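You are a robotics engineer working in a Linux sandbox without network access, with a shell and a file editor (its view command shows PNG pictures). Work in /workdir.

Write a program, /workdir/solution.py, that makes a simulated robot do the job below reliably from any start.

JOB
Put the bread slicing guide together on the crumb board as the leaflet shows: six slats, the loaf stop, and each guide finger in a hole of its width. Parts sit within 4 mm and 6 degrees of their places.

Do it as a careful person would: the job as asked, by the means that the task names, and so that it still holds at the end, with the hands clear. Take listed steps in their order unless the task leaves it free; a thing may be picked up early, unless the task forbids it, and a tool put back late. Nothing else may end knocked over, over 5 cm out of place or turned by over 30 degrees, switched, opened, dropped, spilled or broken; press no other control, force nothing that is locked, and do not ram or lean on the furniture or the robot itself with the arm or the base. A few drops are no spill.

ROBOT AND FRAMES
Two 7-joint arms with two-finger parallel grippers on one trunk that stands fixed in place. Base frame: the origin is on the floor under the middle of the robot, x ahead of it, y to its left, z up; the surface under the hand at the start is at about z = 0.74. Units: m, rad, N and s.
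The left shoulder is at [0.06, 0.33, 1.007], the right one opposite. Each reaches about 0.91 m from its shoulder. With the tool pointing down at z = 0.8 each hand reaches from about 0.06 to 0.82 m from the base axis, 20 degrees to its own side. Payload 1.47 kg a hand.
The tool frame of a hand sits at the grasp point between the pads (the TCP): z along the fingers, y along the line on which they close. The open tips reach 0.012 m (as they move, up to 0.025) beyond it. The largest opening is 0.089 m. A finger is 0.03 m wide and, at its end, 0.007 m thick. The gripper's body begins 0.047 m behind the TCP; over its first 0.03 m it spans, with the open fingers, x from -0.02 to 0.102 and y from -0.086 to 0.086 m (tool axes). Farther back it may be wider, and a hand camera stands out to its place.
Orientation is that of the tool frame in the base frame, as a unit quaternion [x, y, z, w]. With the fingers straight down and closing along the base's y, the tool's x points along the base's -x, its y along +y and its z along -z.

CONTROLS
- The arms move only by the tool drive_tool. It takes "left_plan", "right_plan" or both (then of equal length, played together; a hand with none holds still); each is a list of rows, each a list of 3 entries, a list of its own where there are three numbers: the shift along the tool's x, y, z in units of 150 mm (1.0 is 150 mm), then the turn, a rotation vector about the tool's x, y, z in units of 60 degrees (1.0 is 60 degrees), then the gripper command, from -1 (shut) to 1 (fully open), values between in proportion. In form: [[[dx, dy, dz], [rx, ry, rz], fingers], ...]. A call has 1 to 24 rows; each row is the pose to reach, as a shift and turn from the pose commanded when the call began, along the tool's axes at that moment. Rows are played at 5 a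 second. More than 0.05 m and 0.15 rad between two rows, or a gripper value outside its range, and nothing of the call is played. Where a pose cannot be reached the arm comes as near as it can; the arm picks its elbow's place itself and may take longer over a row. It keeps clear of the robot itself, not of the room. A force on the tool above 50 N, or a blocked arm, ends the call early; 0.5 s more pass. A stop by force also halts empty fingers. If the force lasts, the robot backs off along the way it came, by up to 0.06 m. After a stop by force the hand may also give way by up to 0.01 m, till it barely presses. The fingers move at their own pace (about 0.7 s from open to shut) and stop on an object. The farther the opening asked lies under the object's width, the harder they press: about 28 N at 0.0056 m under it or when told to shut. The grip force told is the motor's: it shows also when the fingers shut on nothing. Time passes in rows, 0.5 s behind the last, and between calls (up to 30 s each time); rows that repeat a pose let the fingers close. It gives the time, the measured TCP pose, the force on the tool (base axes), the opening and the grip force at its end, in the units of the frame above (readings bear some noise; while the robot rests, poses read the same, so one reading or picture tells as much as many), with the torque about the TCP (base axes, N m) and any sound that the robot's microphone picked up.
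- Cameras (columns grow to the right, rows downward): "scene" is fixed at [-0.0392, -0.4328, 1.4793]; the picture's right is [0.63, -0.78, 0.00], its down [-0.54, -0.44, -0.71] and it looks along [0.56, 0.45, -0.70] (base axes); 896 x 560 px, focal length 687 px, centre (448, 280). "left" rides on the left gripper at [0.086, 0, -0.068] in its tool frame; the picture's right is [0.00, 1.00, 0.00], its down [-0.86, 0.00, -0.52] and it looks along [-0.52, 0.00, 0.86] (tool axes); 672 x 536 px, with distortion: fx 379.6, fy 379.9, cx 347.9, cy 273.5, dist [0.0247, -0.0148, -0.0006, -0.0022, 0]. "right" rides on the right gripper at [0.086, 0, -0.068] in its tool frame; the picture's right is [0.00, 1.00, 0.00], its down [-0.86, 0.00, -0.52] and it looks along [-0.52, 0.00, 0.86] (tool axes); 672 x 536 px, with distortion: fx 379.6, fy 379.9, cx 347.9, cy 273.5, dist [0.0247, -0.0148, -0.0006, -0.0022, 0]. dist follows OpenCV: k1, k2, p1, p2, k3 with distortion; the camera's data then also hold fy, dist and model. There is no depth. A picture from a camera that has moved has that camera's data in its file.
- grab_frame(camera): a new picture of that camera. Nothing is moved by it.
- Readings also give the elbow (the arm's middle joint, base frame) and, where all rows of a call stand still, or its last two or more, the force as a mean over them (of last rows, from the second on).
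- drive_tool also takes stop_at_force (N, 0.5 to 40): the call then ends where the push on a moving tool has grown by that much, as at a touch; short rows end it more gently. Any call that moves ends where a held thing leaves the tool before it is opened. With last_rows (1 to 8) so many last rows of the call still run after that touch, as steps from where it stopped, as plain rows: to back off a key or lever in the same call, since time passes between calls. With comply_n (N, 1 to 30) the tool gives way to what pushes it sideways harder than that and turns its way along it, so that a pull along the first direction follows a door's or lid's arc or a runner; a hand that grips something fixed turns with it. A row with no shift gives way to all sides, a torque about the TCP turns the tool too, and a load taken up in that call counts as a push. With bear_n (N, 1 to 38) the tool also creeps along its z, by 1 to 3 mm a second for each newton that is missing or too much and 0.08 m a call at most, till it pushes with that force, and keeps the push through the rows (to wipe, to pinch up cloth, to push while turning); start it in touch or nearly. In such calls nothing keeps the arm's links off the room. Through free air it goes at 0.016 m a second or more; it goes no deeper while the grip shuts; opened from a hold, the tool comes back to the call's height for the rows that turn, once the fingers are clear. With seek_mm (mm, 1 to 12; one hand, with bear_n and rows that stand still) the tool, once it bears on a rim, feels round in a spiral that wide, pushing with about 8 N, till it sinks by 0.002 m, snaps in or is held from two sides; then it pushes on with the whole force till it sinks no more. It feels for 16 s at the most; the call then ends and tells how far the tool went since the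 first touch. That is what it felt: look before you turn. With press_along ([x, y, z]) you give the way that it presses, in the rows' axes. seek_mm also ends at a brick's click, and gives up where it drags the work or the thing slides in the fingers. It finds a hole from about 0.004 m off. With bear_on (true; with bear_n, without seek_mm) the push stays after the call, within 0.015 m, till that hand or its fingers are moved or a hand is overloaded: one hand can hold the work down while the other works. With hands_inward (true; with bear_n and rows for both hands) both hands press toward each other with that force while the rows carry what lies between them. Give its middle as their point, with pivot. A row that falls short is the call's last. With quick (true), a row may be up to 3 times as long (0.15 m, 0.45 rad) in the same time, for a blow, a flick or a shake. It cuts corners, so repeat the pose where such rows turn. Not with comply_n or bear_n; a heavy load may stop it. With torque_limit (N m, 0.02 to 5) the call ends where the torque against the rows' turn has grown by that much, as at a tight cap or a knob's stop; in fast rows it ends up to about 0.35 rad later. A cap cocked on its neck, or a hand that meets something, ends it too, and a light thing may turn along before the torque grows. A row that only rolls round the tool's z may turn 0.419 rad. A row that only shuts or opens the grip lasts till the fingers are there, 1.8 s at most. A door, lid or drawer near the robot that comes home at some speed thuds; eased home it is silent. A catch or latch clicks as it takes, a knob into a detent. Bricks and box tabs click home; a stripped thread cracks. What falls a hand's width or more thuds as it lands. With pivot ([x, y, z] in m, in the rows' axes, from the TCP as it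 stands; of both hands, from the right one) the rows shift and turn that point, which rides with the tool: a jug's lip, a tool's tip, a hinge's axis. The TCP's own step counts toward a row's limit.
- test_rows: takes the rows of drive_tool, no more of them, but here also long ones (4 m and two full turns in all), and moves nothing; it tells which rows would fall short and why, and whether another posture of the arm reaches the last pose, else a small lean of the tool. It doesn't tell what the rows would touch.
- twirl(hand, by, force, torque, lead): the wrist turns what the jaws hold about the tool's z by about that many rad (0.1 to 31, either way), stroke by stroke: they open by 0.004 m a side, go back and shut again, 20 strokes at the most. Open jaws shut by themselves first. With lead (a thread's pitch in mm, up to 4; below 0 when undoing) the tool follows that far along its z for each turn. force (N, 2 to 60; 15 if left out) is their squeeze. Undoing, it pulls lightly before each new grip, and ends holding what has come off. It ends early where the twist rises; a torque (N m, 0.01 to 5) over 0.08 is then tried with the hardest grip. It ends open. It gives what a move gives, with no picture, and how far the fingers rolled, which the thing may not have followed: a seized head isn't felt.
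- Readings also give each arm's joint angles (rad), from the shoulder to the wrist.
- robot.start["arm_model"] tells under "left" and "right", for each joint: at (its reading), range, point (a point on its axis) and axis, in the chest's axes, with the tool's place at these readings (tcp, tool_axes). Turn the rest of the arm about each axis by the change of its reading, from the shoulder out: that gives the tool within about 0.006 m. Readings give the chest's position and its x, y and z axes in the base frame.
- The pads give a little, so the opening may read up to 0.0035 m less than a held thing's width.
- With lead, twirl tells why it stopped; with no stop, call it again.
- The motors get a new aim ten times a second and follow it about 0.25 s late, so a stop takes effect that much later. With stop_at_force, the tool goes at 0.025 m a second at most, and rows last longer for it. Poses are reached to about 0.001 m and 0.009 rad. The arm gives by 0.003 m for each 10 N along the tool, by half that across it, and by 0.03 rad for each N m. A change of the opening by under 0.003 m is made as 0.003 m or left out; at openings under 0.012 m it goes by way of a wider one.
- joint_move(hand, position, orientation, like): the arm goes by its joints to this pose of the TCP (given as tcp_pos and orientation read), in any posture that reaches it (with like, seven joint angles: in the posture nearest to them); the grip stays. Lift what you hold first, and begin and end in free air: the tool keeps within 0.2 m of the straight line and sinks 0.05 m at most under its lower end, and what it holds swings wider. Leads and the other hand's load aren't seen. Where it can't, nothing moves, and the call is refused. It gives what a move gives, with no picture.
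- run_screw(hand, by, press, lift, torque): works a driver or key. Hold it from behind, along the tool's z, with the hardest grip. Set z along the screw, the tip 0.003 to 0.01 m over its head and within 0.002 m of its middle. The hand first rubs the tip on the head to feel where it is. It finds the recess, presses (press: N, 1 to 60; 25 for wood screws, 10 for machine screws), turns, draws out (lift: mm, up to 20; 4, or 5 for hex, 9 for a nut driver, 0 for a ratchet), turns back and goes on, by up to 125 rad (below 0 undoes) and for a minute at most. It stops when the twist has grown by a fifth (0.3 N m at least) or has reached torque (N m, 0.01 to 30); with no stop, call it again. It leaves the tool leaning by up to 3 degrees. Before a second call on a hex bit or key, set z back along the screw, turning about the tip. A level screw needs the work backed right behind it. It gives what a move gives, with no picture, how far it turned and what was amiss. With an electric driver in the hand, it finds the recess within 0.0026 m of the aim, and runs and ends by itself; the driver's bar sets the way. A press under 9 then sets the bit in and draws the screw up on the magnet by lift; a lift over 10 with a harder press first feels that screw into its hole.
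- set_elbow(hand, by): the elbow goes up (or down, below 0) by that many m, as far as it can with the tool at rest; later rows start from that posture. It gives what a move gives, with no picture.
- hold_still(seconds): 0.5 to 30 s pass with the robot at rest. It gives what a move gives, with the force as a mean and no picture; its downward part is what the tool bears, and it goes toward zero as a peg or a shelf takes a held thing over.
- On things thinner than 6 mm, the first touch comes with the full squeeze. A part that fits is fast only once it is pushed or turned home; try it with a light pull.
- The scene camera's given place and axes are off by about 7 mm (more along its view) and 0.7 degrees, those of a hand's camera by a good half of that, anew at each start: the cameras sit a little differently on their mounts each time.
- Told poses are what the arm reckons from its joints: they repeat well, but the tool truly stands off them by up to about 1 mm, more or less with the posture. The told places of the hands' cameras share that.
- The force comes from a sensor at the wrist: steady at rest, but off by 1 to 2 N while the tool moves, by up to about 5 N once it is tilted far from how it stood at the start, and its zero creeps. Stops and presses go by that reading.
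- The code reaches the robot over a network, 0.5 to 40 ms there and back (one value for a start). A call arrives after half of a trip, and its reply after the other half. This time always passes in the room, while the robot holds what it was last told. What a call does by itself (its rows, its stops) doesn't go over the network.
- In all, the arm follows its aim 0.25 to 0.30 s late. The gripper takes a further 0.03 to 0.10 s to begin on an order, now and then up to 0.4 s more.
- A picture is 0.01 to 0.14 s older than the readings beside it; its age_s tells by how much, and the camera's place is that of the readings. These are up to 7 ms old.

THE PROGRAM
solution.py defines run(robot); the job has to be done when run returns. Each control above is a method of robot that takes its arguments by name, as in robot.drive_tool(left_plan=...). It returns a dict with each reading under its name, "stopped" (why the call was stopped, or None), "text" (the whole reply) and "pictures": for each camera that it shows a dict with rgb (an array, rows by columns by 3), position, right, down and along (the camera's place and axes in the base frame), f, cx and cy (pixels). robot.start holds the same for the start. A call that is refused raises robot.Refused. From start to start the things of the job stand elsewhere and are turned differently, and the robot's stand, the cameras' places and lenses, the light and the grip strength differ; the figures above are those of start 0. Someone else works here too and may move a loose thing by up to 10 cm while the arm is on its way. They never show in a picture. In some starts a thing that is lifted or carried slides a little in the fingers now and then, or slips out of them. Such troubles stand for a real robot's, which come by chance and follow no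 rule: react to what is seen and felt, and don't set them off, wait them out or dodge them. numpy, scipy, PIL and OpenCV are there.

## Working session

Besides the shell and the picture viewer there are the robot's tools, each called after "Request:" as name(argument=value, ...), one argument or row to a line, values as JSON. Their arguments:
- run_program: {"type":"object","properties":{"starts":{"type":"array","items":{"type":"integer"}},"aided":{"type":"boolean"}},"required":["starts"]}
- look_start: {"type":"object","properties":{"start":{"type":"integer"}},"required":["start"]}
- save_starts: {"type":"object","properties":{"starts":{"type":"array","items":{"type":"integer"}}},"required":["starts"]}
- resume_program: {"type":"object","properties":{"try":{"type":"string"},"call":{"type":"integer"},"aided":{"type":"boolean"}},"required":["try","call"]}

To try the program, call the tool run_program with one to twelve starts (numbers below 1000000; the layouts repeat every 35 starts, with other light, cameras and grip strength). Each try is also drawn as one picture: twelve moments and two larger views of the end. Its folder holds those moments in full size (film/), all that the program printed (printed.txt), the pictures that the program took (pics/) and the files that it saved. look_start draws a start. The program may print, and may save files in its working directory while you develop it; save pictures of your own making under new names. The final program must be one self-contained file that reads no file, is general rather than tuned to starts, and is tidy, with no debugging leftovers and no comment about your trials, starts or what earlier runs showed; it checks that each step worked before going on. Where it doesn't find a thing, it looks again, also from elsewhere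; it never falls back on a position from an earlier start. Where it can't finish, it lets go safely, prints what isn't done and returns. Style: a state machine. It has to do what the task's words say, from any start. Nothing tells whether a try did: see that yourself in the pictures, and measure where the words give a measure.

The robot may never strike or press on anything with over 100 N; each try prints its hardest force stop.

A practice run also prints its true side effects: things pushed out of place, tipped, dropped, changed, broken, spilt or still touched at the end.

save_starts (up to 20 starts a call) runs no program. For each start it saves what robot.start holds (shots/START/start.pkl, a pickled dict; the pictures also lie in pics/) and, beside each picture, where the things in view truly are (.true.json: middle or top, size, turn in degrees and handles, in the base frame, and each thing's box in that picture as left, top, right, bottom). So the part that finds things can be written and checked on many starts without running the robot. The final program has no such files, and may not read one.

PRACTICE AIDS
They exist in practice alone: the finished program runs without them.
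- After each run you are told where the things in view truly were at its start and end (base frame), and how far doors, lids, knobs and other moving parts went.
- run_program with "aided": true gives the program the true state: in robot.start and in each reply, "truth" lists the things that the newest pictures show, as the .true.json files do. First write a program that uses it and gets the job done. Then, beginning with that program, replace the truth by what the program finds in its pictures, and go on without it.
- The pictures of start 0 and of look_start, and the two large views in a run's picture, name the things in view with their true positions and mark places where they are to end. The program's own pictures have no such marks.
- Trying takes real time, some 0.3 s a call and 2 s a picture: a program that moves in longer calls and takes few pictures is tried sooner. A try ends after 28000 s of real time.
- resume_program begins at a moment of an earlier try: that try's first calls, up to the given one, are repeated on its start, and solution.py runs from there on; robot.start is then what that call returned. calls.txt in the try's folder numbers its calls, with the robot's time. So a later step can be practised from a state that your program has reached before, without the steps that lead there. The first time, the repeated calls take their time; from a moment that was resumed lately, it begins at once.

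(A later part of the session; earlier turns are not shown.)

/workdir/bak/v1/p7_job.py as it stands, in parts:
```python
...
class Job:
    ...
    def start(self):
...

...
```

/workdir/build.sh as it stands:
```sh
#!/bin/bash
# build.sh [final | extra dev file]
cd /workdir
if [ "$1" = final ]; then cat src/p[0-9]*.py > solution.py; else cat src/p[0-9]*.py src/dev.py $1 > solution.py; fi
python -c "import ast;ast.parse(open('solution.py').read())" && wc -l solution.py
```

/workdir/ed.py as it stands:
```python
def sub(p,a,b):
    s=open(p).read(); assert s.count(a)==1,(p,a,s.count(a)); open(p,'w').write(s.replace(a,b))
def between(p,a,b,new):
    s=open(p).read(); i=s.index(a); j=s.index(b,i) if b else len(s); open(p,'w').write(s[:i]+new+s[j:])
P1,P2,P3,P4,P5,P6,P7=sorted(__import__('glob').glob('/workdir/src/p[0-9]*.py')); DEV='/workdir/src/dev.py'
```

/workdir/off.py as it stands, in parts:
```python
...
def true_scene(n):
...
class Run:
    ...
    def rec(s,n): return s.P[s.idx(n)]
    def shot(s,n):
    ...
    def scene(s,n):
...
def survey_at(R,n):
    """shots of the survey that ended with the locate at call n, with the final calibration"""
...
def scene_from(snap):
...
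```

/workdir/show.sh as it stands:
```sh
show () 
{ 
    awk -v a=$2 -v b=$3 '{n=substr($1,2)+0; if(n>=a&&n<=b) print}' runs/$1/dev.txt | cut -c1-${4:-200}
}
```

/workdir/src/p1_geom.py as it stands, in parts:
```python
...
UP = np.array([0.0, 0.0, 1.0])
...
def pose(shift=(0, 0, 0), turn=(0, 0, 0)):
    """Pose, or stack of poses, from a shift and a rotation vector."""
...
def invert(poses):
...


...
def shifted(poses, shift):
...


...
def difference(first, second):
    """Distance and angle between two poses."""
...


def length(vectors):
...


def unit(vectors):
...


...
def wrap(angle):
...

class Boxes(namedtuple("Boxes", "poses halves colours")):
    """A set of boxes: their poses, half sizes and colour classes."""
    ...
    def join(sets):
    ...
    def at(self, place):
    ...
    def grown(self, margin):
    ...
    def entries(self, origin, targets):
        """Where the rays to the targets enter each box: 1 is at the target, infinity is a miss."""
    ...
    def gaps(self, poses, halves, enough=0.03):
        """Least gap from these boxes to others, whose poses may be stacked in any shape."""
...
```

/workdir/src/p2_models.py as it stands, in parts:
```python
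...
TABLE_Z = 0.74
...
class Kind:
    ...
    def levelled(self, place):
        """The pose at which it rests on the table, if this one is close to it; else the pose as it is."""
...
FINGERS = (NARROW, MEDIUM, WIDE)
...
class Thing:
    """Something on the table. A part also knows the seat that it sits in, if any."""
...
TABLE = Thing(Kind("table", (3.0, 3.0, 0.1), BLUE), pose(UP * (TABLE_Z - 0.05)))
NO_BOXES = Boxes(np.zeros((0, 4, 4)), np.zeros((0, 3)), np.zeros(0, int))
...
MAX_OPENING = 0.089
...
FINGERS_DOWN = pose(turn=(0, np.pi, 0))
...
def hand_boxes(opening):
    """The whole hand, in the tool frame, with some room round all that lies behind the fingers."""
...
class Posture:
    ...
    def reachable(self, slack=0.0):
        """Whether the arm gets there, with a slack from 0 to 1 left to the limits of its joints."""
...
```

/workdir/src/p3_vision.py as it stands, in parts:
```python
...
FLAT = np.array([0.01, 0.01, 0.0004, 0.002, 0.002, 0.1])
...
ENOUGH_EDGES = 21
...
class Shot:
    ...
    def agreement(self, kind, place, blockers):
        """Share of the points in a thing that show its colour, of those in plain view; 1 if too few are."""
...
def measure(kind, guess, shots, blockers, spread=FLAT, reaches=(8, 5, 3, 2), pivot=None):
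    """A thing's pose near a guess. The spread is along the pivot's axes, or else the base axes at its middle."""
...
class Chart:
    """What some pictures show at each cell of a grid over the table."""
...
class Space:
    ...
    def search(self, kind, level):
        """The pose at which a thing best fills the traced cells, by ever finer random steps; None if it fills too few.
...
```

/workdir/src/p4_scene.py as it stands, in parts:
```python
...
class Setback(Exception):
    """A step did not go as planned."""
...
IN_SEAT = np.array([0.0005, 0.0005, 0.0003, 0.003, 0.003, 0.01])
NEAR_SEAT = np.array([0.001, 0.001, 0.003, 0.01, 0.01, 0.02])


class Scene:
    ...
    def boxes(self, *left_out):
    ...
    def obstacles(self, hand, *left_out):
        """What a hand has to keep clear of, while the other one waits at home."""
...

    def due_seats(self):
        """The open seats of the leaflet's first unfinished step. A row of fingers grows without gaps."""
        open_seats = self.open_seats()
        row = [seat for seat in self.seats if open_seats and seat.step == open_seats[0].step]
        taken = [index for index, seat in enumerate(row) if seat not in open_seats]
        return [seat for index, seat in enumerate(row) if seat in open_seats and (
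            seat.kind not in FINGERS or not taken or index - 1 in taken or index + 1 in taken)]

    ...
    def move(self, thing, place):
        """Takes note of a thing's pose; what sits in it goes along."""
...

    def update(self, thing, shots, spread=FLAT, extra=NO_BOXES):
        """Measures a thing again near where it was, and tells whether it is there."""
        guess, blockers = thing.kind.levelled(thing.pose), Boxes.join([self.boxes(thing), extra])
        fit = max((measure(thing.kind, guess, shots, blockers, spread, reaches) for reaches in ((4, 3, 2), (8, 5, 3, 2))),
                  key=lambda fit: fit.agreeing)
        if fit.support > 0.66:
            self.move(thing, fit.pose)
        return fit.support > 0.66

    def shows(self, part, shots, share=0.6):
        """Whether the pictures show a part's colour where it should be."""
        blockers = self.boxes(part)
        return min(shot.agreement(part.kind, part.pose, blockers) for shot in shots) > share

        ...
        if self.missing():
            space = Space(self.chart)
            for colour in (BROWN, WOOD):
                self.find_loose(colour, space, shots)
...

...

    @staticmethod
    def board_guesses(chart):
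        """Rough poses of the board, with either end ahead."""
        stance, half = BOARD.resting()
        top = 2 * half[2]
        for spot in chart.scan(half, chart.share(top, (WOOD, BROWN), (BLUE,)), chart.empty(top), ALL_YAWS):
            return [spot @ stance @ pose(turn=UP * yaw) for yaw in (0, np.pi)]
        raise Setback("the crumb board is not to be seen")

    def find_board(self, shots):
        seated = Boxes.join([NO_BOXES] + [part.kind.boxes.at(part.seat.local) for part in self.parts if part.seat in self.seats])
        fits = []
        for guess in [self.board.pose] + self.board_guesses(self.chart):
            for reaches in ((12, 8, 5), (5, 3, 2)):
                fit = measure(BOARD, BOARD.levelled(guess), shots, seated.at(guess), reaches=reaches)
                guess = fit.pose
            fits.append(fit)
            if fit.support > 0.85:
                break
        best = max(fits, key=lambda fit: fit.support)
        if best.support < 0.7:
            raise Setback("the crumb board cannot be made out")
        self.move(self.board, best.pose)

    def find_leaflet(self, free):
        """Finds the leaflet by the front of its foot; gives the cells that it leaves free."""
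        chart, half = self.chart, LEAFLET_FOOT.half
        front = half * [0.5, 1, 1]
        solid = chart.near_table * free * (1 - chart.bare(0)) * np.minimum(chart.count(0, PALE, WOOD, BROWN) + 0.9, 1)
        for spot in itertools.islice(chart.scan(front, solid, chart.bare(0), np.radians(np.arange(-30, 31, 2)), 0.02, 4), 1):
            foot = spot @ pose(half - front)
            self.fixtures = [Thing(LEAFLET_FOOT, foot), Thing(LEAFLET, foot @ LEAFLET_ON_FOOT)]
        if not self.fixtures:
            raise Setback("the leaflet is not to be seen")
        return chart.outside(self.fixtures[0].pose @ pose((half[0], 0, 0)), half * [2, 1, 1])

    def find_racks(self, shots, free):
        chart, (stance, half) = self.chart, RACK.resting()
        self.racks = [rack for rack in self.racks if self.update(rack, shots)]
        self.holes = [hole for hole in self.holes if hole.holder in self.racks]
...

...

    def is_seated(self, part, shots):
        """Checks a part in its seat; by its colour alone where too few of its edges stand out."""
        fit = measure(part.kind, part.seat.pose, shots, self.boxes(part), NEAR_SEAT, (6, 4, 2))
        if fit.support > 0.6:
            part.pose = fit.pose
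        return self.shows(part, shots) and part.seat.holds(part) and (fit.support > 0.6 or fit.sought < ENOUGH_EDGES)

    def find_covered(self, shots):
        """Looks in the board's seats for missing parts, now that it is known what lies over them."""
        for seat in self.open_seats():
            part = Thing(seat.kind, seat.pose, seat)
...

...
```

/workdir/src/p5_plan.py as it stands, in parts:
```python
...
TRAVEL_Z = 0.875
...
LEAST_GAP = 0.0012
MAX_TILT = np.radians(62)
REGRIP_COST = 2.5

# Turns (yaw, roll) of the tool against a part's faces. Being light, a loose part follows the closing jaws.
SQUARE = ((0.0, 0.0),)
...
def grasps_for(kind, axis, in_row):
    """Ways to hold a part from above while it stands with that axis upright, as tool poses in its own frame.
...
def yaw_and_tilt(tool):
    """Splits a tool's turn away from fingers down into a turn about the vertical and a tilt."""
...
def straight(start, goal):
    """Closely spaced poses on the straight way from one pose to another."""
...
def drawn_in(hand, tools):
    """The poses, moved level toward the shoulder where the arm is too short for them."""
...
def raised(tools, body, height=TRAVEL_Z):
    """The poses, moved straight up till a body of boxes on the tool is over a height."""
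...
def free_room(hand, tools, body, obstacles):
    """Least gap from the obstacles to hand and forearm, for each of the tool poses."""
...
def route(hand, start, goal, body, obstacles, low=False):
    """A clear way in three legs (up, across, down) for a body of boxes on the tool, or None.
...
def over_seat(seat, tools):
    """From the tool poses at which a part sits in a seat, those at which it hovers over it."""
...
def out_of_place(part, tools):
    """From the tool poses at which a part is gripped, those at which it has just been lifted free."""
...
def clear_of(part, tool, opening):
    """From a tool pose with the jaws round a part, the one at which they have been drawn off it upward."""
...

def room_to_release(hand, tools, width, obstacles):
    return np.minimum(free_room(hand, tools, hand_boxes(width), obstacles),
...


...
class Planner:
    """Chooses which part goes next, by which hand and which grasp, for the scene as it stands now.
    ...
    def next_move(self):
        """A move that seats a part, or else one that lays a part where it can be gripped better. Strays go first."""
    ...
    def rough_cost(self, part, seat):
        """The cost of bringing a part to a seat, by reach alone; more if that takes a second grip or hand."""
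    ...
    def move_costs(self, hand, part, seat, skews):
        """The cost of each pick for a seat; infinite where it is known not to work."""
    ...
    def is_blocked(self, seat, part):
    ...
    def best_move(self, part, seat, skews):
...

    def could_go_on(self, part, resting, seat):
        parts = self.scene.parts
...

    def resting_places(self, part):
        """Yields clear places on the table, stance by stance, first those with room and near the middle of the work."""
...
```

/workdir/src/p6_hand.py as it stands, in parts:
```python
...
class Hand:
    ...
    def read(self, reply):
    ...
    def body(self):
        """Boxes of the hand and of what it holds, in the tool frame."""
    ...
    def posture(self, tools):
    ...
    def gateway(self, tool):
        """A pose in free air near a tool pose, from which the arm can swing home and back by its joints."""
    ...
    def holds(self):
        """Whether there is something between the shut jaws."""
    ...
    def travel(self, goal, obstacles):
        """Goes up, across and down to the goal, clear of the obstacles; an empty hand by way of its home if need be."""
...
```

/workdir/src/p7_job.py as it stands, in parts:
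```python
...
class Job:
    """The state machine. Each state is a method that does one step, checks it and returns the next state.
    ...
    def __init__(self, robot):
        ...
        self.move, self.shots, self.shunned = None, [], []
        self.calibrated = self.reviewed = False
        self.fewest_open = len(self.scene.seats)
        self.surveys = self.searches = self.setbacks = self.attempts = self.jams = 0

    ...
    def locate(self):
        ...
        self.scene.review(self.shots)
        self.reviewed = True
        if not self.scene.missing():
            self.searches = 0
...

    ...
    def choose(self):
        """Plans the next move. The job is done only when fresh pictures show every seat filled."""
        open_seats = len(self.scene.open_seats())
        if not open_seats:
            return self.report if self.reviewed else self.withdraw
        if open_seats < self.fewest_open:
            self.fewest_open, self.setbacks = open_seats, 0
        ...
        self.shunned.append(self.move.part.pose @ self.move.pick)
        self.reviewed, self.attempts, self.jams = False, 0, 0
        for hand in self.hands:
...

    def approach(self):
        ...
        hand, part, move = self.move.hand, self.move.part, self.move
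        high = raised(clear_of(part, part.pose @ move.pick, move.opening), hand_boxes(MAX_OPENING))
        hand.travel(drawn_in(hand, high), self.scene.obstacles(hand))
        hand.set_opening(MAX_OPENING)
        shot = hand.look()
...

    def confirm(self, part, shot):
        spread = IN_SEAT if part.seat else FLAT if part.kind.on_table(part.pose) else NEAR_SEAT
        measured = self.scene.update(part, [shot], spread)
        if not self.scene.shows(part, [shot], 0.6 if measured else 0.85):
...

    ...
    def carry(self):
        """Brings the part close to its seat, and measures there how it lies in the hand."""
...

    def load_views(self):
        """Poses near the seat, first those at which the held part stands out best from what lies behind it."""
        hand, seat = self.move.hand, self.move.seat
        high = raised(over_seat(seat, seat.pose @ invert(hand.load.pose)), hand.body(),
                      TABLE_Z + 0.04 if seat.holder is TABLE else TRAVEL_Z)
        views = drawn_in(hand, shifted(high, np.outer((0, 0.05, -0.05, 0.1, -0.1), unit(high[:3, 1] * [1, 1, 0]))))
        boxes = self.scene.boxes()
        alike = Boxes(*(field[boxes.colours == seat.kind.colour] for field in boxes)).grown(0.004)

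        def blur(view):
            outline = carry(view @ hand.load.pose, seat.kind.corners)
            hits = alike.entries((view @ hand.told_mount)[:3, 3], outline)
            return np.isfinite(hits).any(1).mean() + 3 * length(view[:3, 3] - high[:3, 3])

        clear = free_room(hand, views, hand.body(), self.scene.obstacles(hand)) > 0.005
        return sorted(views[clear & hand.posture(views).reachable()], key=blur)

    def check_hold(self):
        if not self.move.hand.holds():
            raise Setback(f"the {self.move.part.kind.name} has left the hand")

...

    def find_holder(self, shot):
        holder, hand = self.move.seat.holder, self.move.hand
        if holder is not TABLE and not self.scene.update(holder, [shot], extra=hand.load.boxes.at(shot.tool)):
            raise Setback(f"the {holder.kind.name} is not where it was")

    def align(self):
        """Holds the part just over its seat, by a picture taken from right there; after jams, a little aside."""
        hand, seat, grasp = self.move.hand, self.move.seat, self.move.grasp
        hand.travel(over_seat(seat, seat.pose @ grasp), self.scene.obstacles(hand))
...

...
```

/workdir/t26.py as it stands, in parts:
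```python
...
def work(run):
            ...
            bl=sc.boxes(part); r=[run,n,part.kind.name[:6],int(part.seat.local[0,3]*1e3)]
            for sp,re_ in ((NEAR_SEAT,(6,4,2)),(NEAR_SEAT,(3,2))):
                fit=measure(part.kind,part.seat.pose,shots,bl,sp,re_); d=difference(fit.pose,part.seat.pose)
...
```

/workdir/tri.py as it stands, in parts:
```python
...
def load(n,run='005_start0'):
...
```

```bash
cd /workdir && cat > t27.py <<'E'
exec(open('off.py').read())
import multiprocessing as mp,re
def work(run):
    R=Run(run); out=[]
    for f in sorted(glob.glob(R.dir+'/scene*.pkl'),key=lambda f:int(re.search(r'scene(\d+)',f).group(1)))[1:][-2:]:
        n=int(re.search(r'scene(\d+)',f).group(1)); shots=survey_at(R,n)
        sc=scene_from([p for p in R.P if p['n']<=n][-1]['scene']); sc.chart=Chart(shots); sc.find_board(shots)
        for part in sc.parts:
            if part.seat not in sc.seats: continue
            bl=sc.boxes(part); k=part.kind
            cases=dict(true=np.eye(4),z5=pose(-UP*.005))
            if k in FINGERS: cases['z10']=pose(-UP*.010)
            else: cases['tilt']=pose(-UP*.006,(.089,0,0))
            for name,D in cases.items():
                P=part.seat.pose@D; r=[run,n,k.name[:6],int(part.seat.local[0,3]*1e3),name]
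                tilt=.005 if k in FINGERS else .05
                for sp,re_ in ((IN_SEAT*[1,1,2,1,1,1],(3,2)),(np.array([.0005,.0005,.005,tilt,.005,.01]),(12,8,5,3,2))):
                    fit=measure(k,P,shots,bl,sp,re_,P); d=difference(fit.pose,P)
                    r+=[fit.agreeing,fit.sought,d[0]*1e3,np.degrees(d[1])]
                r.append(min(s.agreement(k,P,bl) for s in shots)); out.append(r)
    return out
if __name__=='__main__':
    runs=[d.split('/')[1] for d in sorted(glob.glob('runs/011*')+glob.glob('runs/013*'))]
    with mp.Pool(2) as P: res=sum(P.map(work,runs,1),[])
    pickle.dump(res,open('seated2.pkl','wb')); print(len(res))
E
time python t27.py; cat > t28.py <<'E'
import pickle,numpy as np
np.set_printoptions(precision=2,suppress=True,linewidth=170)
res=pickle.load(open('seated2.pkl','rb'))
for grp in (('slat',),('loaf s',),('narrow','medium','wide g')):
    for name in ('true','z5','z10','tilt'):
        A=np.array([r[5:] for r in res if r[2] in grp and r[4]==name])
        if not len(A): continue
        q=[0,2,10,50,90,98,100]
        print(grp[0],name,len(A)); print('   tight share',np.percentile(A[:,0]/np.maximum(A[:,1],1),q),'dist',np.percentile(A[:,2],q)); print('   wide share ',np.percentile(A[:,4]/np.maximum(A[:,5],1),q),'dist',np.percentile(A[:,6],q)); print('   ratio',np.percentile(A[:,4]/(A[:,0]+3),q),'shows',np.percentile(A[:,8],q[:4]))
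E
python t28.py
```

```text
1242
slat true 152
   tight share [0.67 0.7  0.8  0.88 0.92 0.96 0.99] dist [0.07 0.12 0.26 0.64 0.95 1.01 1.08]
   wide share  [0.67 0.77 0.83 0.9  0.94 0.97 0.99] dist [0.21 0.3  0.43 0.82 1.08 1.3  1.59]
   ratio [0.89 0.96 1.   1.19 1.4  1.46 1.63] shows [0.82 0.88 0.93 0.98]
slat z5 152
   tight share [0.3  0.36 0.41 0.52 0.67 0.75 0.88] dist [0.09 0.27 0.7  1.47 2.37 2.79 3.15]
   wide share  [0.67 0.77 0.83 0.89 0.94 0.96 0.99] dist [3.76 4.25 4.69 5.59 5.93 6.15 6.63]
   ratio [1.06 1.19 1.34 2.26 2.83 3.34 3.68] shows [0.62 0.68 0.75 0.83]
slat tilt 152
   tight share [0.29 0.45 0.5  0.58 0.64 0.7  0.75] dist [0.34 0.72 0.97 1.48 1.82 2.06 2.21]
   wide share  [0.68 0.76 0.81 0.86 0.91 0.95 0.98] dist [5.4  5.62 5.96 6.64 7.01 7.19 7.57]
   ratio [1.03 1.22 1.39 1.62 1.91 2.14 2.91] shows [0.62 0.72 0.75 0.82]
loaf s true 22
   tight share [0.75 0.77 0.82 0.92 0.97 0.97 0.97] dist [0.3  0.3  0.33 0.54 0.77 0.89 0.91]
   wide share  [0.74 0.77 0.83 0.92 0.96 0.96 0.96] dist [0.31 0.31 0.33 0.56 0.79 0.89 0.9 ]
   ratio [0.98 0.98 0.98 0.99 1.   1.02 1.03] shows [0.71 0.71 0.73 0.85]
loaf s z5 22
   tight share [0.47 0.49 0.52 0.6  0.7  0.75 0.76] dist [0.32 0.48 0.77 1.24 2.4  2.45 2.45]
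   wide share  [0.75 0.77 0.83 0.92 0.96 0.96 0.97] dist [4.67 4.78 4.93 5.19 5.51 5.64 5.67]
   ratio [1.26 1.29 1.34 1.45 1.69 1.91 1.97] shows [0.72 0.73 0.78 0.9 ]
loaf s tilt 22
   tight share [0.33 0.33 0.34 0.42 0.48 0.5  0.5 ] dist [0.61 0.62 0.68 0.89 1.06 1.35 1.43]
   wide share  [0.74 0.76 0.83 0.91 0.96 0.96 0.96] dist [5.63 5.71 5.94 6.17 6.48 6.61 6.65]
   ratio [1.87 1.91 2.01 2.25 2.55 2.89 2.99] shows [0.67 0.69 0.78 0.84]
narrow true 240
   tight share [0.59 0.7  0.8  0.91 0.99 1.   1.  ] dist [0.03 0.1  0.17 0.36 0.55 0.74 0.84]
   wide share  [0.53 0.73 0.79 0.91 0.98 1.   1.  ] dist [0.04 0.1  0.17 0.38 0.63 0.82 0.99]
   ratio [0.75 0.9  0.94 0.97 0.98 1.01 1.04] shows [1. 1. 1. 1.]
narrow z5 240
   tight share [0.   0.15 0.29 0.46 0.57 0.64 0.7 ] dist [0.   0.2  0.29 0.6  1.03 1.31 1.97]
   wide share  [0.54 0.72 0.78 0.91 0.98 1.   1.  ] dist [3.51 4.33 4.53 4.87 5.22 5.49 5.88]
   ratio [1.05 1.21 1.42 1.92 2.65 3.82 8.67] shows [1. 1. 1. 1.]
narrow z10 240
   tight share [0.   0.06 0.14 0.34 0.47 0.53 0.56] dist [0.05 0.08 0.16 0.35 0.65 0.87 1.16]
   wide share  [0.14 0.31 0.54 0.9  0.98 1.   1.  ] dist [ 0.2   0.6   2.26  9.79 10.16 10.44 10.84]
   ratio [ 0.5   0.83  1.37  2.62  4.67  8.22 16.15] shows [1. 1. 1. 1.]
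real	1m34.042s
user	3m0.461s
sys	0m2.426s
```

```bash
cd /workdir && python - <<'E'
from ed import *
between(P4,'    def is_seated(self','    def find_covered','''    def is_seated(self, part, shots):
        """Checks that a part sits in its seat and has not come to rest higher up; by colour where its edges are faint."""
        place, spread = part.seat.pose, PERCHED_FINGER if part.kind in FINGERS else PERCHED
        fit = measure(part.kind, place, shots, self.boxes(part), spread, (12, 8, 5, 3, 2), place)
        if fit.support > 0.45:
            part.pose = fit.pose
        likely = fit.support > 0.45 or fit.sought < ENOUGH_EDGES
        return part.seat.holds(part) and (fit.support > 0.66 or likely and self.shows(part, shots))

''')
sub(P4,'''NEAR_SEAT = np.array([0.001, 0.001, 0.003, 0.01, 0.01, 0.02])
''','''PERCHED = np.array([0.0006, 0.0006, 0.005, 0.05, 0.005, 0.01])
PERCHED_FINGER = np.array([0.0006, 0.0006, 0.005, 0.005, 0.005, 0.01])
AT_REST = np.array([0.001, 0.001, 0.003, 0.01, 0.01, 0.02])
''')
sub(P7,'NEAR_SEAT','AT_REST')
E
. ./show.sh; show 013_start5 196 224 210; echo ...; show 013_start5 660 685 170 | grep -v "T held"; echo ...; show 013_start4 709 716 170; echo ...;  show 013_start15 677 684 170; echo ...; show 013_start0 178 192 220
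```

```text
[196 289s] choose (0.3) right slat [0.526, -0.285, 0.746] up[0.0, -0.0, 1.0] -> step 2 [68.0, 0.0, 2] lean 50 cost 2.42 open 38 grasp [ -0.   -52.84  25.01] skew 0
[202 299s]   measure slat [-0.34 -0.34 -0.15 -0.01 -0.    0.13] support 0.88 (28 of 32)
[202 299s]   measure slat [-0.38 -0.31 -0.18 -0.01 -0.    0.1 ] support 0.88 (28 of 32)
[202 299s]   shows 1.00
[205 305s]   measure slat [ 0.21  0.39  0.03  0.01 -0.   -0.1 ] support 0.96 (30 of 31)
[205 305s]   measure slat [ 0.2   0.39  0.03  0.01 -0.   -0.11] support 0.96 (30 of 31)
[205 305s]   shows 1.00
[205 305s] approach (0.2) 
[214 314s] grip (0.0) width 23.9 joints off [-0.05 -0.    0.06  0.    0.94 -0.02  0.01]
[214 314s] carry RAISED Setback('no clear way was found for the right hand')
[215 315s] recover (0.0) 
[215 315s] carry RAISED Setback('no clear way was found for the right hand')
[216 316s] recover (0.0) 
[216 316s] carry RAISED Setback('no clear way was found for the right hand')
[217 318s] recover (0.0) 
[217 318s] carry RAISED Setback('the slat cannot be brought into its seat')
[218 318s] recover (0.0) 
[223 351s] put_down (0.2) 
...
[663 975s] grip (0.0) width 12.0 joints off [ 0.15  0.01 -0.17 -0.    0.08  0.   -0.06]
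[666 980s]   measure medium guide finger [-1.13  0.23  0.13  0.08  0.38  0.01] support 0.99 (28 of 28)
[666 980s]   measure medium guide finger [-1.83  0.22 -0.66  0.12 -0.01  0.21] support 1.00 (28 of 28)
[666 980s]   measure medium guide finger [-1.89  0.23 -0.73  0.14 -0.05  0.18] support 1.00 (28 of 28)
[666 980s]   measure crumb board [ 0.34  0.34 -0.09  0.   -0.01 -0.02] support 1.00 (76 of 77)
[666 980s]   measure crumb board [ 0.34  0.34 -0.09  0.   -0.01 -0.02] support 0.99 (75 of 76)
[666 980s] carry (0.2) 
[669 986s]   measure crumb board [-0.25  0.17  0.01  0.    0.    0.01] support 0.43 (9 of 9)
[669 986s]   measure crumb board [-0.26  0.17  0.01  0.    0.    0.01] support 0.43 (9 of 9)
[669 986s] align RAISED Setback('the crumb board is not where it was')
[670 987s] recover (0.0) 
[673 990s]   measure medium guide finger [-0.15  0.04 -0.15 -0.01 -0.03  0.  ] support 1.00 (28 of 28)
[673 990s]   measure medium guide finger [-1.    0.05 -1.17 -0.03 -0.58  0.15] support 1.00 (28 of 28)
[673 990s]   measure medium guide finger [-0.95  0.05 -1.11 -0.02 -0.55  0.14] support 1.00 (28 of 28)
[673 990s]   measure crumb board [ 0.15  0.23 -0.02  0.01 -0.01 -0.01] support 1.00 (70 of 70)
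[673 990s]   measure crumb board [ 0.2   0.22 -0.    0.01 -0.01 -0.03] support 1.00 (67 of 68)
[673 990s] carry (0.2) 
[676 996s]   measure crumb board [-0.52 -0.19 -0.03  0.   -0.    0.  ] support 0.43 (9 of 9)
[676 996s]   measure crumb board [-0.52 -0.18 -0.03  0.   -0.    0.  ] support 0.43 (9 of 9)
[676 996s] align RAISED Setback('the crumb board is not where it was')
[677 997s] recover (0.0) 
[680 1000s]   measure medium guide finger [-0.11  0.03 -0.14  0.02 -0.08  0.  ] support 1.00 (28 of 28)
[680 1000s]   measure medium guide finger [-0.75  0.03 -0.91  0.07 -0.5  -0.03] support 1.00 (28 of 28)
[680 1000s]   measure medium guide finger [-1.22  0.04 -1.46  0.04 -0.8   0.03] support 1.00 (28 of 28)
[680 1000s]   measure crumb board [-0.16 -0.17 -0.23 -0.02 -0.02 -0.04] support 1.00 (86 of 87)
[680 1000s]   measure crumb board [-0.16 -0.16 -0.24 -0.03 -0.02 -0.03] support 1.00 (87 of 88)
[680 1000s] carry (0.2) 
[683 1006s]   measure crumb board [-0.16 -0.06 -0.12 -0.   -0.02  0.07] support 0.86 (18 of 18)
[683 1006s]   measure crumb board [-0.13 -0.06 -0.11 -0.01 -0.02  0.08] support 0.90 (19 of 19)
...
[711 989s]   T held [10.32 -0.69 58.46] believed [10.   -0.   58.42] tilt 0
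[711 989s]   measure narrow guide finger [-0.32  0.12  0.15  0.18  0.07  0.  ] support 1.00 (29 of 29)
[711 989s]   measure narrow guide finger [-0.55  0.13 -0.14  0.29 -0.04 -0.16] support 1.00 (29 of 29)
[711 989s]   measure narrow guide finger [-0.57  0.13 -0.18  0.3  -0.05 -0.17] support 1.00 (29 of 29)
[711 989s]   measure crumb board [ 0.37 -0.85 -0.11 -0.01  0.   -0.04] support 0.70 (52 of 76)
[711 989s]   measure crumb board [ 0.37 -0.92 -0.09 -0.    0.   -0.06] support 0.64 (55 of 86)
[711 989s] carry RAISED Setback('the crumb board is not where it was')
[712 990s] recover (0.0) 
[713 990s]   T held [ 9.61 -0.74 58.46] believed [ 9.68 -0.12 58.27] tilt 0
[713 990s]   measure narrow guide finger [-0.08  0.01 -0.05  0.08 -0.02 -0.  ] support 1.00 (29 of 29)
[713 990s]   measure narrow guide finger [-0.51  0.   -0.62  0.15 -0.25 -0.15] support 0.99 (28 of 29)
[713 990s]   measure narrow guide finger [-0.5   0.   -0.59  0.15 -0.26 -0.14] support 0.99 (28 of 29)
[713 990s]   measure crumb board [ 0.31 -0.81 -0.15 -0.02 -0.01 -0.  ] support 0.83 (55 of 67)
[713 990s]   measure crumb board [ 0.29 -0.86 -0.13 -0.01 -0.01 -0.03] support 0.67 (56 of 85)
[713 990s] carry (0.2) 
[716 996s]   T held [ 9.86 -0.5  59.06] believed [ 9.6  -0.13 58.32] tilt 0
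[716 996s]   measure crumb board [0.08 0.37 0.25 0.01 0.03 0.1 ] support 1.00 (37 of 37)
[716 996s]   measure crumb board [0.08 0.37 0.25 0.01 0.03 0.1 ] support 1.00 (37 of 37)
...
[679 928s]   T held [ 9.28  1.3  57.95] believed [10.   -0.   58.42] tilt 1
[679 928s]   measure narrow guide finger [-0.39 -0.28 -0.   -0.29  0.01  0.  ] support 0.98 (28 of 28)
[679 928s]   measure narrow guide finger [-0.87 -0.29 -0.6  -0.46 -0.28  0.25] support 0.96 (27 of 28)
[679 928s]   measure narrow guide finger [-0.86 -0.29 -0.56 -0.46 -0.29  0.28] support 0.96 (27 of 28)
[679 928s]   measure crumb board [-0.88  0.35  0.05  0.02  0.01 -0.08] support 0.97 (41 of 42)
[679 928s]   measure crumb board [-0.93 -3.26  0.11  0.03  0.01 -0.03] support 0.57 (56 of 100)
[679 928s] carry RAISED Setback('the crumb board is not where it was')
[680 929s] recover (0.0) 
[682 930s]   T held [ 9.29  1.86 58.67] believed [ 9.61  0.28 58.42] tilt 0
[682 930s]   measure narrow guide finger [-0.09  0.02 -0.1  -0.1  -0.08  0.01] support 1.00 (29 of 28)
[682 930s]   measure narrow guide finger [-0.51  0.02 -0.65 -0.16 -0.33  0.27] support 1.00 (29 of 28)
[682 930s]   measure narrow guide finger [-0.51  0.01 -0.62 -0.16 -0.34  0.3 ] support 1.00 (29 of 28)
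[682 930s]   measure crumb board [-0.63  0.36  0.07  0.02  0.01 -0.03] support 0.97 (42 of 43)
[682 930s]   measure crumb board [-0.62  0.32  0.04  0.02  0.01 -0.04] support 0.96 (48 of 50)
[682 930s] carry (0.1) 
...
[181 265s]   shows 1.00
[181 265s] release (0.1) 
[184 270s] choose (0.3) left slat [0.301, -0.211, 0.746] up[-0.0, 0.0, 1.0] -> step 2 [68.0, 0.0, 2] lean 10 cost 1.00 open 54 grasp [ 0.    4.33 24.64] skew 0
[186 274s] approach RAISED Setback('no clear way was found for the left hand')
[187 276s] recover (0.0) 
[191 283s] withdraw (0.0) 
```

```bash
cd /workdir && cat > t29.py <<'E'
exec(open('off.py').read())
def setup(R,n):
    sc=scene_from(R.rec(n)['scene']); s=R.shot(n); H=R.hands; H[0].partner,H[1].partner=H[::-1]; return sc,s,H
def why(hand,start,goal,body,obs):
    (fy,ft),(ly,lt)=yaw_and_tilt(start),yaw_and_tilt(goal); turn=wrap(ly-fy); share=np.linspace(0,1,64)[:,None]; bulge=np.sin(np.pi*share)
    line=start[:3,3]+share*(goal[:3,3]-start[:3,3]); tilts=ft+share*(lt-ft)
    for detour,h,sweep in itertools.product((0,.5,1),(0,.05,-.04),(turn,turn-np.copysign(2*np.pi,turn))):
        places=line+.1*detour*bulge*unit((hand.shoulder-line)*[1,1,0])
        across=raised(pose(places,UP*(fy+share*sweep))@pose(turn=tilts*(1-detour*bulge))@FINGERS_DOWN,body,TRAVEL_Z+h)
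        path=np.concatenate([drawn_in(hand,l) for l in (straight(start,across[0]),across,straight(across[-1],goal))]); P=hand.posture(path)
        print('  ',detour,h,'%.2f'%sweep,'reach',P.reachable().mean().round(2),'stretch %.3f roll %.2f bend %.2f..%.2f'%(P.stretch.max(),abs(P.roll).max(),P.bend.min(),P.bend.max()),'room %.4f'%free_room(hand,path,body,obs).min())
R=Run('013_start0'); sc,s,H=setup(R,181); sc.chart=true_scene(0)[0].chart
m=Planner(sc,H).next_move(); hand=m.hand; print(hand.name,m.part.position,m.grasp[:3,3])
over=clear_of(m.part,m.part.pose@m.pick,m.opening); high=drawn_in(hand,raised(over,hand_boxes(MAX_OPENING)))
print(over[:3,3],high[:3,3],vars(hand.posture(high))['stretch'],hand.posture(over).stretch,hand.posture(over).roll,hand.posture(high).roll)
why(hand,hand.gateway(high),high,hand_boxes(MAX_OPENING),sc.obstacles(hand))
print(route(hand,hand.gateway(high),high,hand_boxes(MAX_OPENING),sc.obstacles(hand)) is None)
R=Run('013_start5'); n=[p['n'] for p in R.P if p['n']<=196][-1]; sc,s,H=setup(R,n); sc.chart=true_scene(5)[0].chart
m=Planner(sc,H).next_move(); hand=m.hand; print(hand.name,m.part.position,m.grasp[:3,3])
job=Job.__new__(Job); job.scene=sc; job.move=m; hand.load=Thing(m.part.kind,invert(m.grasp)); hand.opening=m.width; sc.parts.remove(m.part); hand.pose=out_of_place(m.part,m.part.pose@m.pick)
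for v in job.load_views(): print(v[:3,3],hand.posture(v).roll,hand.posture(v).bend,route(hand,hand.pose,v,hand.body(),sc.obstacles(hand),True) is not None)
why(hand,hand.pose,job.load_views()[0],hand.body(),sc.obstacles(hand))
E
python t29.py
```

```text
left [ 0.301  -0.2115  0.7459] [0.     0.0043 0.0246]
[ 0.3004 -0.2157  0.7883] [ 0.3004 -0.2157  0.8895] 0.5739151292163753 0.5585318323328845 2.65311308181252 2.632734513624388
   0 0 0.00 reach 1.0 stretch 0.574 roll 2.63 bend 1.29..1.32 room -0.0017
   0 0 -6.28 reach 0.94 stretch 0.577 roll 3.12 bend 1.06..1.33 room -0.0027
   0 0.05 0.00 reach 1.0 stretch 0.588 roll 2.63 bend 1.29..1.42 room -0.0049
   0 0.05 -6.28 reach 0.95 stretch 0.589 roll 3.12 bend 1.06..1.44 room -0.0056
   0 -0.04 0.00 reach 1.0 stretch 0.574 roll 2.63 bend 1.29..1.32 room -0.0017
   0 -0.04 -6.28 reach 0.94 stretch 0.577 roll 3.12 bend 1.06..1.33 room -0.0027
   0.5 0 0.00 reach 1.0 stretch 0.574 roll 2.63 bend 1.15..1.32 room -0.0017
   0.5 0 -6.28 reach 0.94 stretch 0.574 roll 3.12 bend 1.05..1.32 room -0.0017
   0.5 0.05 0.00 reach 1.0 stretch 0.588 roll 2.63 bend 1.15..1.42 room -0.0049
   0.5 0.05 -6.28 reach 0.95 stretch 0.588 roll 3.12 bend 1.05..1.42 room -0.0049
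   0.5 -0.04 0.00 reach 1.0 stretch 0.574 roll 2.63 bend 1.15..1.32 room -0.0017
   0.5 -0.04 -6.28 reach 0.94 stretch 0.574 roll 3.12 bend 1.05..1.32 room -0.0017
   1 0 0.00 reach 1.0 stretch 0.574 roll 2.63 bend 1.04..1.32 room -0.0017
   1 0 -6.28 reach 0.94 stretch 0.574 roll 3.12 bend 1.02..1.32 room -0.0017
   1 0.05 0.00 reach 1.0 stretch 0.588 roll 2.63 bend 1.04..1.42 room -0.0049
   1 0.05 -6.28 reach 0.95 stretch 0.588 roll 3.12 bend 1.03..1.42 room -0.0049
   1 -0.04 0.00 reach 1.0 stretch 0.574 roll 2.63 bend 1.04..1.32 room -0.0017
   1 -0.04 -6.28 reach 0.94 stretch 0.574 roll 3.12 bend 1.02..1.32 room -0.0017
True
right [ 0.5265 -0.2848  0.7457] [-0.     -0.0528  0.025 ]
[ 0.5192 -0.1864  0.906 ] -2.3451099862601024 0.2571438498808366 False
[ 0.5201 -0.1364  0.906 ] -2.195442784771277 0.34563960785896264 True
[ 0.5209 -0.0864  0.906 ] -2.1226329086500426 0.42829545019299675 True
[0.5227 0.0136 0.906 ] -2.027470303751715 0.5693568503609349 True
[ 0.5218 -0.0364  0.906 ] -2.0727966770802544 0.5024076033490515 True
   0 0 -1.52 reach 0.8 stretch 0.438 roll 3.13 bend 0.10..1.30 room 0.0075
   0 0 4.77 reach 0.92 stretch 0.615 roll 3.14 bend 0.26..2.11 room 0.0075
   0 0.05 -1.52 reach 0.78 stretch 0.448 roll 3.14 bend 0.09..1.39 room 0.0075
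   0 0.05 4.77 reach 0.92 stretch 0.627 roll 3.14 bend 0.22..2.25 room 0.0075
   0 -0.04 -1.52 reach 0.82 stretch 0.437 roll 3.14 bend 0.13..1.24 room -0.0154
   0 -0.04 4.77 reach 0.9 stretch 0.609 roll 3.14 bend 0.26..2.02 room -0.0056
   0.5 0 -1.52 reach 0.84 stretch 0.438 roll 2.86 bend 0.18..1.30 room 0.0075
   0.5 0 4.77 reach 0.92 stretch 0.513 roll 3.14 bend 0.26..1.64 room 0.0075
   0.5 0.05 -1.52 reach 0.92 stretch 0.448 roll 2.54 bend 0.18..1.39 room 0.0075
   0.5 0.05 4.77 reach 0.93 stretch 0.533 roll 3.14 bend 0.22..1.77 room 0.0075
   0.5 -0.04 -1.52 reach 0.79 stretch 0.437 roll 3.14 bend 0.15..1.24 room -0.0065
   0.5 -0.04 4.77 reach 0.9 stretch 0.501 roll 3.14 bend 0.26..1.54 room -0.0151
   1 0 -1.52 reach 0.93 stretch 0.438 roll 2.54 bend 0.18..1.30 room 0.0075
   1 0 4.77 reach 0.93 stretch 0.463 roll 3.14 bend 0.26..1.43 room 0.0075
   1 0.05 -1.52 reach 0.97 stretch 0.448 roll 2.54 bend 0.18..1.39 room 0.0075
   1 0.05 4.77 reach 0.95 stretch 0.483 roll 3.14 bend 0.22..1.56 room 0.0075
   1 -0.04 -1.52 reach 0.91 stretch 0.437 roll 2.69 bend 0.17..1.24 room -0.0071
   1 -0.04 4.77 reach 0.92 stretch 0.451 roll 3.14 bend 0.26..1.33 room -0.0129
```

```bash
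cd /workdir && cat t10.py; python - <<'E'
from ed import *
sub(P5,'''def room_to_release(''','''def lookout(move):
    """The tool pose, high over the part, from which it is looked at before it is taken."""
    over = clear_of(move.part, move.part.pose @ move.pick, move.opening)
    return drawn_in(move.hand, raised(over, hand_boxes(MAX_OPENING)))


def room_to_release(''')
between(P5,'    @staticmethod\n    def has_route','    def could_go_on','''    @staticmethod
    def has_route(move, others):
        """Whether the ways to the part and from there to its seat are clear."""
        hand, part, pick, high = move.hand, move.part, move.part.pose @ move.pick, lookout(move)
        everything = Boxes.join([others, part.boxes])
        descent = drawn_in(hand, straight(high, clear_of(part, pick, move.opening)))
        loaded = Boxes.join([hand_boxes(move.width), part.kind.boxes.at(invert(move.grasp))])
        return (free_room(hand, descent, hand_boxes(move.opening), everything).min() > 0.0005
                and route(hand, hand.gateway(high), high, hand_boxes(MAX_OPENING), everything)
                and route(hand, out_of_place(part, pick), over_seat(move.seat, move.seat.pose @ move.grasp), loaded, others))

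    def relay(self, part, seat, skews):
        """A move that puts a part down elsewhere on the table; with a seat, so that it can go there next."""
        if seat and not self.is_within_reach(seat, part):
            return None
        for _, rests in itertools.groupby(self.resting_places(part), key=lambda rest: rest.hold):
            rests = (rest for rest in rests if self.could_take(part, rest, skews)
                     and (seat is None or self.rough_cost(Thing(part.kind, rest.pose), seat) < REGRIP_COST))
            for rest in itertools.islice(rests, MAX_RESTS):
                first = self.best_move(part, rest, skews)
                if first and (seat is None or self.could_go_on(part, Thing(part.kind, rest.pose), seat)):
                    return first
        return None

    def is_within_reach(self, seat, part):
        """Whether some hand has the reach and the room to let a part go in a seat."""
        grasps = grasps_for(*seat.hold)
        for hand, width in itertools.product(self.hands, np.unique(grasps.widths)):
            tools = seat.pose @ grasps.poses[(grasps.widths == width) & np.isfinite(self.place_costs(hand, seat))]
            if len(tools) and room_to_release(hand, tools, width, self.scene.obstacles(hand, part)).max() > LEAST_GAP:
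                return not self.is_blocked(seat, part)
        return False

    def could_take(self, part, rest, skews):
        """Whether some hand might still take a part so as to put it into a resting place."""
        return any(np.isfinite(self.move_costs(hand, part, rest, skews)).any() for hand in self.hands)

''')
sub(P5,'REGRIP_COST = 2.5\n','REGRIP_COST = 2.5\nMAX_RESTS = 12\n')
sub(P7,'''        high = raised(clear_of(part, part.pose @ move.pick, move.opening), hand_boxes(MAX_OPENING))
        hand.travel(drawn_in(hand, high), self.scene.obstacles(hand))
''','''        hand.travel(lookout(move), self.scene.obstacles(hand))
''')
between(P7,'    def load_views','    def check_hold','''    def load_views(self):
        """Yields poses near the seat that the hand gets to, first those where its load stands out from what is behind."""
        hand, seat, boxes = self.move.hand, self.move.seat, self.scene.boxes()
        hover = over_seat(seat, seat.pose @ invert(hand.load.pose))
        high = raised(hover, hand.body(), TABLE_Z + 0.04 if seat.holder is TABLE else TRAVEL_Z)
        views = drawn_in(hand, shifted(high, np.outer((0, 0.05, -0.05, 0.1, -0.1), unit(high[:3, 1] * [1, 1, 0]))))
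        alike = Boxes(*(field[boxes.colours == seat.kind.colour] for field in boxes)).grown(0.004)

        def blur(view):
            outline = carry(view @ hand.load.pose, seat.kind.corners)
            hits = alike.entries((view @ hand.told_mount)[:3, 3], outline)
            return np.isfinite(hits).any(1).mean() + 3 * length(view[:3, 3] - high[:3, 3])

        obstacles = self.scene.obstacles(hand)
        for view in sorted(views[free_room(hand, views, hand.body(), obstacles) > 0.005], key=blur) + [hover]:
            if route(hand, hand.pose, view, hand.body(), obstacles):
                yield view

''')
between(P4,'    def update(self','    def shows','''    def update(self, thing, shots, spread=FLAT, extra=NO_BOXES):
        """Measures a thing again near where it was, and takes note if most of its edges in view agree. Gives the fit."""
        guess, blockers = thing.kind.levelled(thing.pose), Boxes.join([self.boxes(thing), extra])
        fit = max((measure(thing.kind, guess, shots, blockers, spread, reaches) for reaches in ((4, 3, 2), (8, 5, 3, 2))),
                  key=lambda fit: fit.support)
        if fit.share > 0.66:
            self.move(thing, fit.pose)
        return fit

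''')
sub(P4,'if self.update(rack, shots)]','if self.update(rack, shots).support > 0.66]')
sub(P7,'measured = self.scene.update(part, [shot], spread)','measured = self.scene.update(part, [shot], spread).support > 0.66')
between(P7,'    def find_holder','    def align','''    def find_holder(self, shot):
        holder, hand = self.move.seat.holder, self.move.hand
        if holder is not TABLE:
            fit = self.scene.update(holder, [shot], extra=hand.load.boxes.at(shot.tool))
            if fit.share < 0.66 and fit.sought > ENOUGH_EDGES / 2:
                raise Setback(f"the {holder.kind.name} is not where it was")

''')
sub(P7,'''        """Plans the next move. The job is done only when fresh pictures show every seat filled."""
        open_seats = len(self.scene.open_seats())
        if not open_seats:
            return self.report if self.reviewed else self.withdraw
''','''        """Plans the next move. A step of the leaflet is done only when fresh pictures show its seats filled."""
        open_seats = len(self.scene.open_seats())
        if self.scene.due_step() != self.checked_step:
            return self.withdraw
        if not open_seats:
            return self.report
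''')
sub(P7,'self.reviewed, self.attempts, self.jams = False, 0, 0','self.attempts = self.jams = 0')
sub(P7,'''        self.reviewed = True
''','''        self.checked_step = self.scene.due_step()
''')
sub(P7,'self.calibrated = self.reviewed = False','self.calibrated, self.checked_step = False, None')
between(P4,'    def due_seats','        taken = ','''    def due_step(self):
        """The leaflet's first unfinished step."""
        return min((seat.step for seat in self.open_seats()), default=None)

    def due_seats(self):
        """The open seats of the step that is due. A row of fingers grows without gaps."""
        open_seats, step = self.open_seats(), self.due_step()
        row = [seat for seat in self.seats if seat.step == step]
''')
E
./build.sh; (timeout 400 python mock.py 3 0.1 2>&1 | tail -12)
```

```text
from off import *
t=time.time()
for n in map(int,sys.argv[1:]):
    sc,hands=true_scene(n); t=time.time(); o=[]
    while sc.open_seats() and len(o)<30:
        try: m=Planner(sc,hands).next_move()
        except Setback as e: o.append('FAIL '+str([(s.kind.name,s.step) for s in sc.due_seats()])+str([p.position[:2].round(3) for p in sc.spare_parts() if p.kind in [s.kind for s in sc.due_seats()]])); break
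        pick=m.part.pose@m.pick; lean=np.degrees(np.arccos(-(m.seat.pose@m.grasp)[2,2].clip(-1,1)))
        skew=min(difference(m.pick,s@m.grasp)[1] for s in m.part.kind.symmetries)
        o.append('%s%s%.0f'%(m.part.kind.name[0],m.hand.name[0].upper(),lean)+('*%.0f'%np.degrees(skew) if skew>.01 else '')+('' if m.seat.step else '(relay%d)'%m.seat.hold[1]))
        m.part.pose,m.part.seat=m.seat.pose,(m.seat if m.seat.holder is not TABLE else None)
    print(n,'%.0fs'%(time.time()-t),*o,flush=True)
1900 solution.py
look_closely: the right hand did not get there: fault
carry: the left hand did not get there: fault
align: the medium guide finger has left the hand
   dropped medium guide finger 0 [0.52  0.44  0.749]
approach: the narrow guide finger is not where it was
look_closely: the right hand did not get there: fault
align: the crumb board is not where it was
release: the narrow guide finger has not stayed where it was put
release: the left hand did not get there: fault
release: the medium guide finger has not stayed where it was put
The slicing guide is put together.
calls 964
```

```bash
cd /workdir && (timeout 560 python t10.py $(seq 0 2 34) > a.txt 2>&1 & timeout 560 python t10.py $(seq 1 2 34) > b.txt 2>&1; wait); sort -n a.txt b.txt | awk '{printf "%s %s ",$1,$2; for(i=3;i<=NF;i++) if($i~/relay|\*|FAIL|[4-6]0/) printf "%s ",$i; print ""}'
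```

```text
0 8s 
1 5s lL20*10 
2 4s 
3 4s 
4 5s 
5 5s sR50 sL40*10 
6 4s sR20*50 sL50*40 lR40 
7 4s 
8 6s 
9 29s sR20*40(relay2) 
10 4s 
11 6s sL30*20 lL50 mR40 mR10(relay2) 
12 4s 
13 7s 
14 5s sR40*10 
15 4s 
16 5s sR40 sL20*10 
17 7s 
18 6s lL0*10 
19 4s lL60 
20 4s 
21 5s 
22 5s sR50 
23 5s 
24 7s 
25 4s 
26 5s lL20*10 
27 8s lL60*10 mR10(relay2) mR10(relay2) 
28 5s sL50 
29 5s lL50 wL10(relay2) mL10(relay2) 
30 6s mR10(relay2) 
31 6s 
32 5s 
33 5s sR40 mL10(relay2) wL10(relay2) 
34 4s 
```

```bash
cd /workdir; ./build.sh
```

```text
1900 solution.py
```

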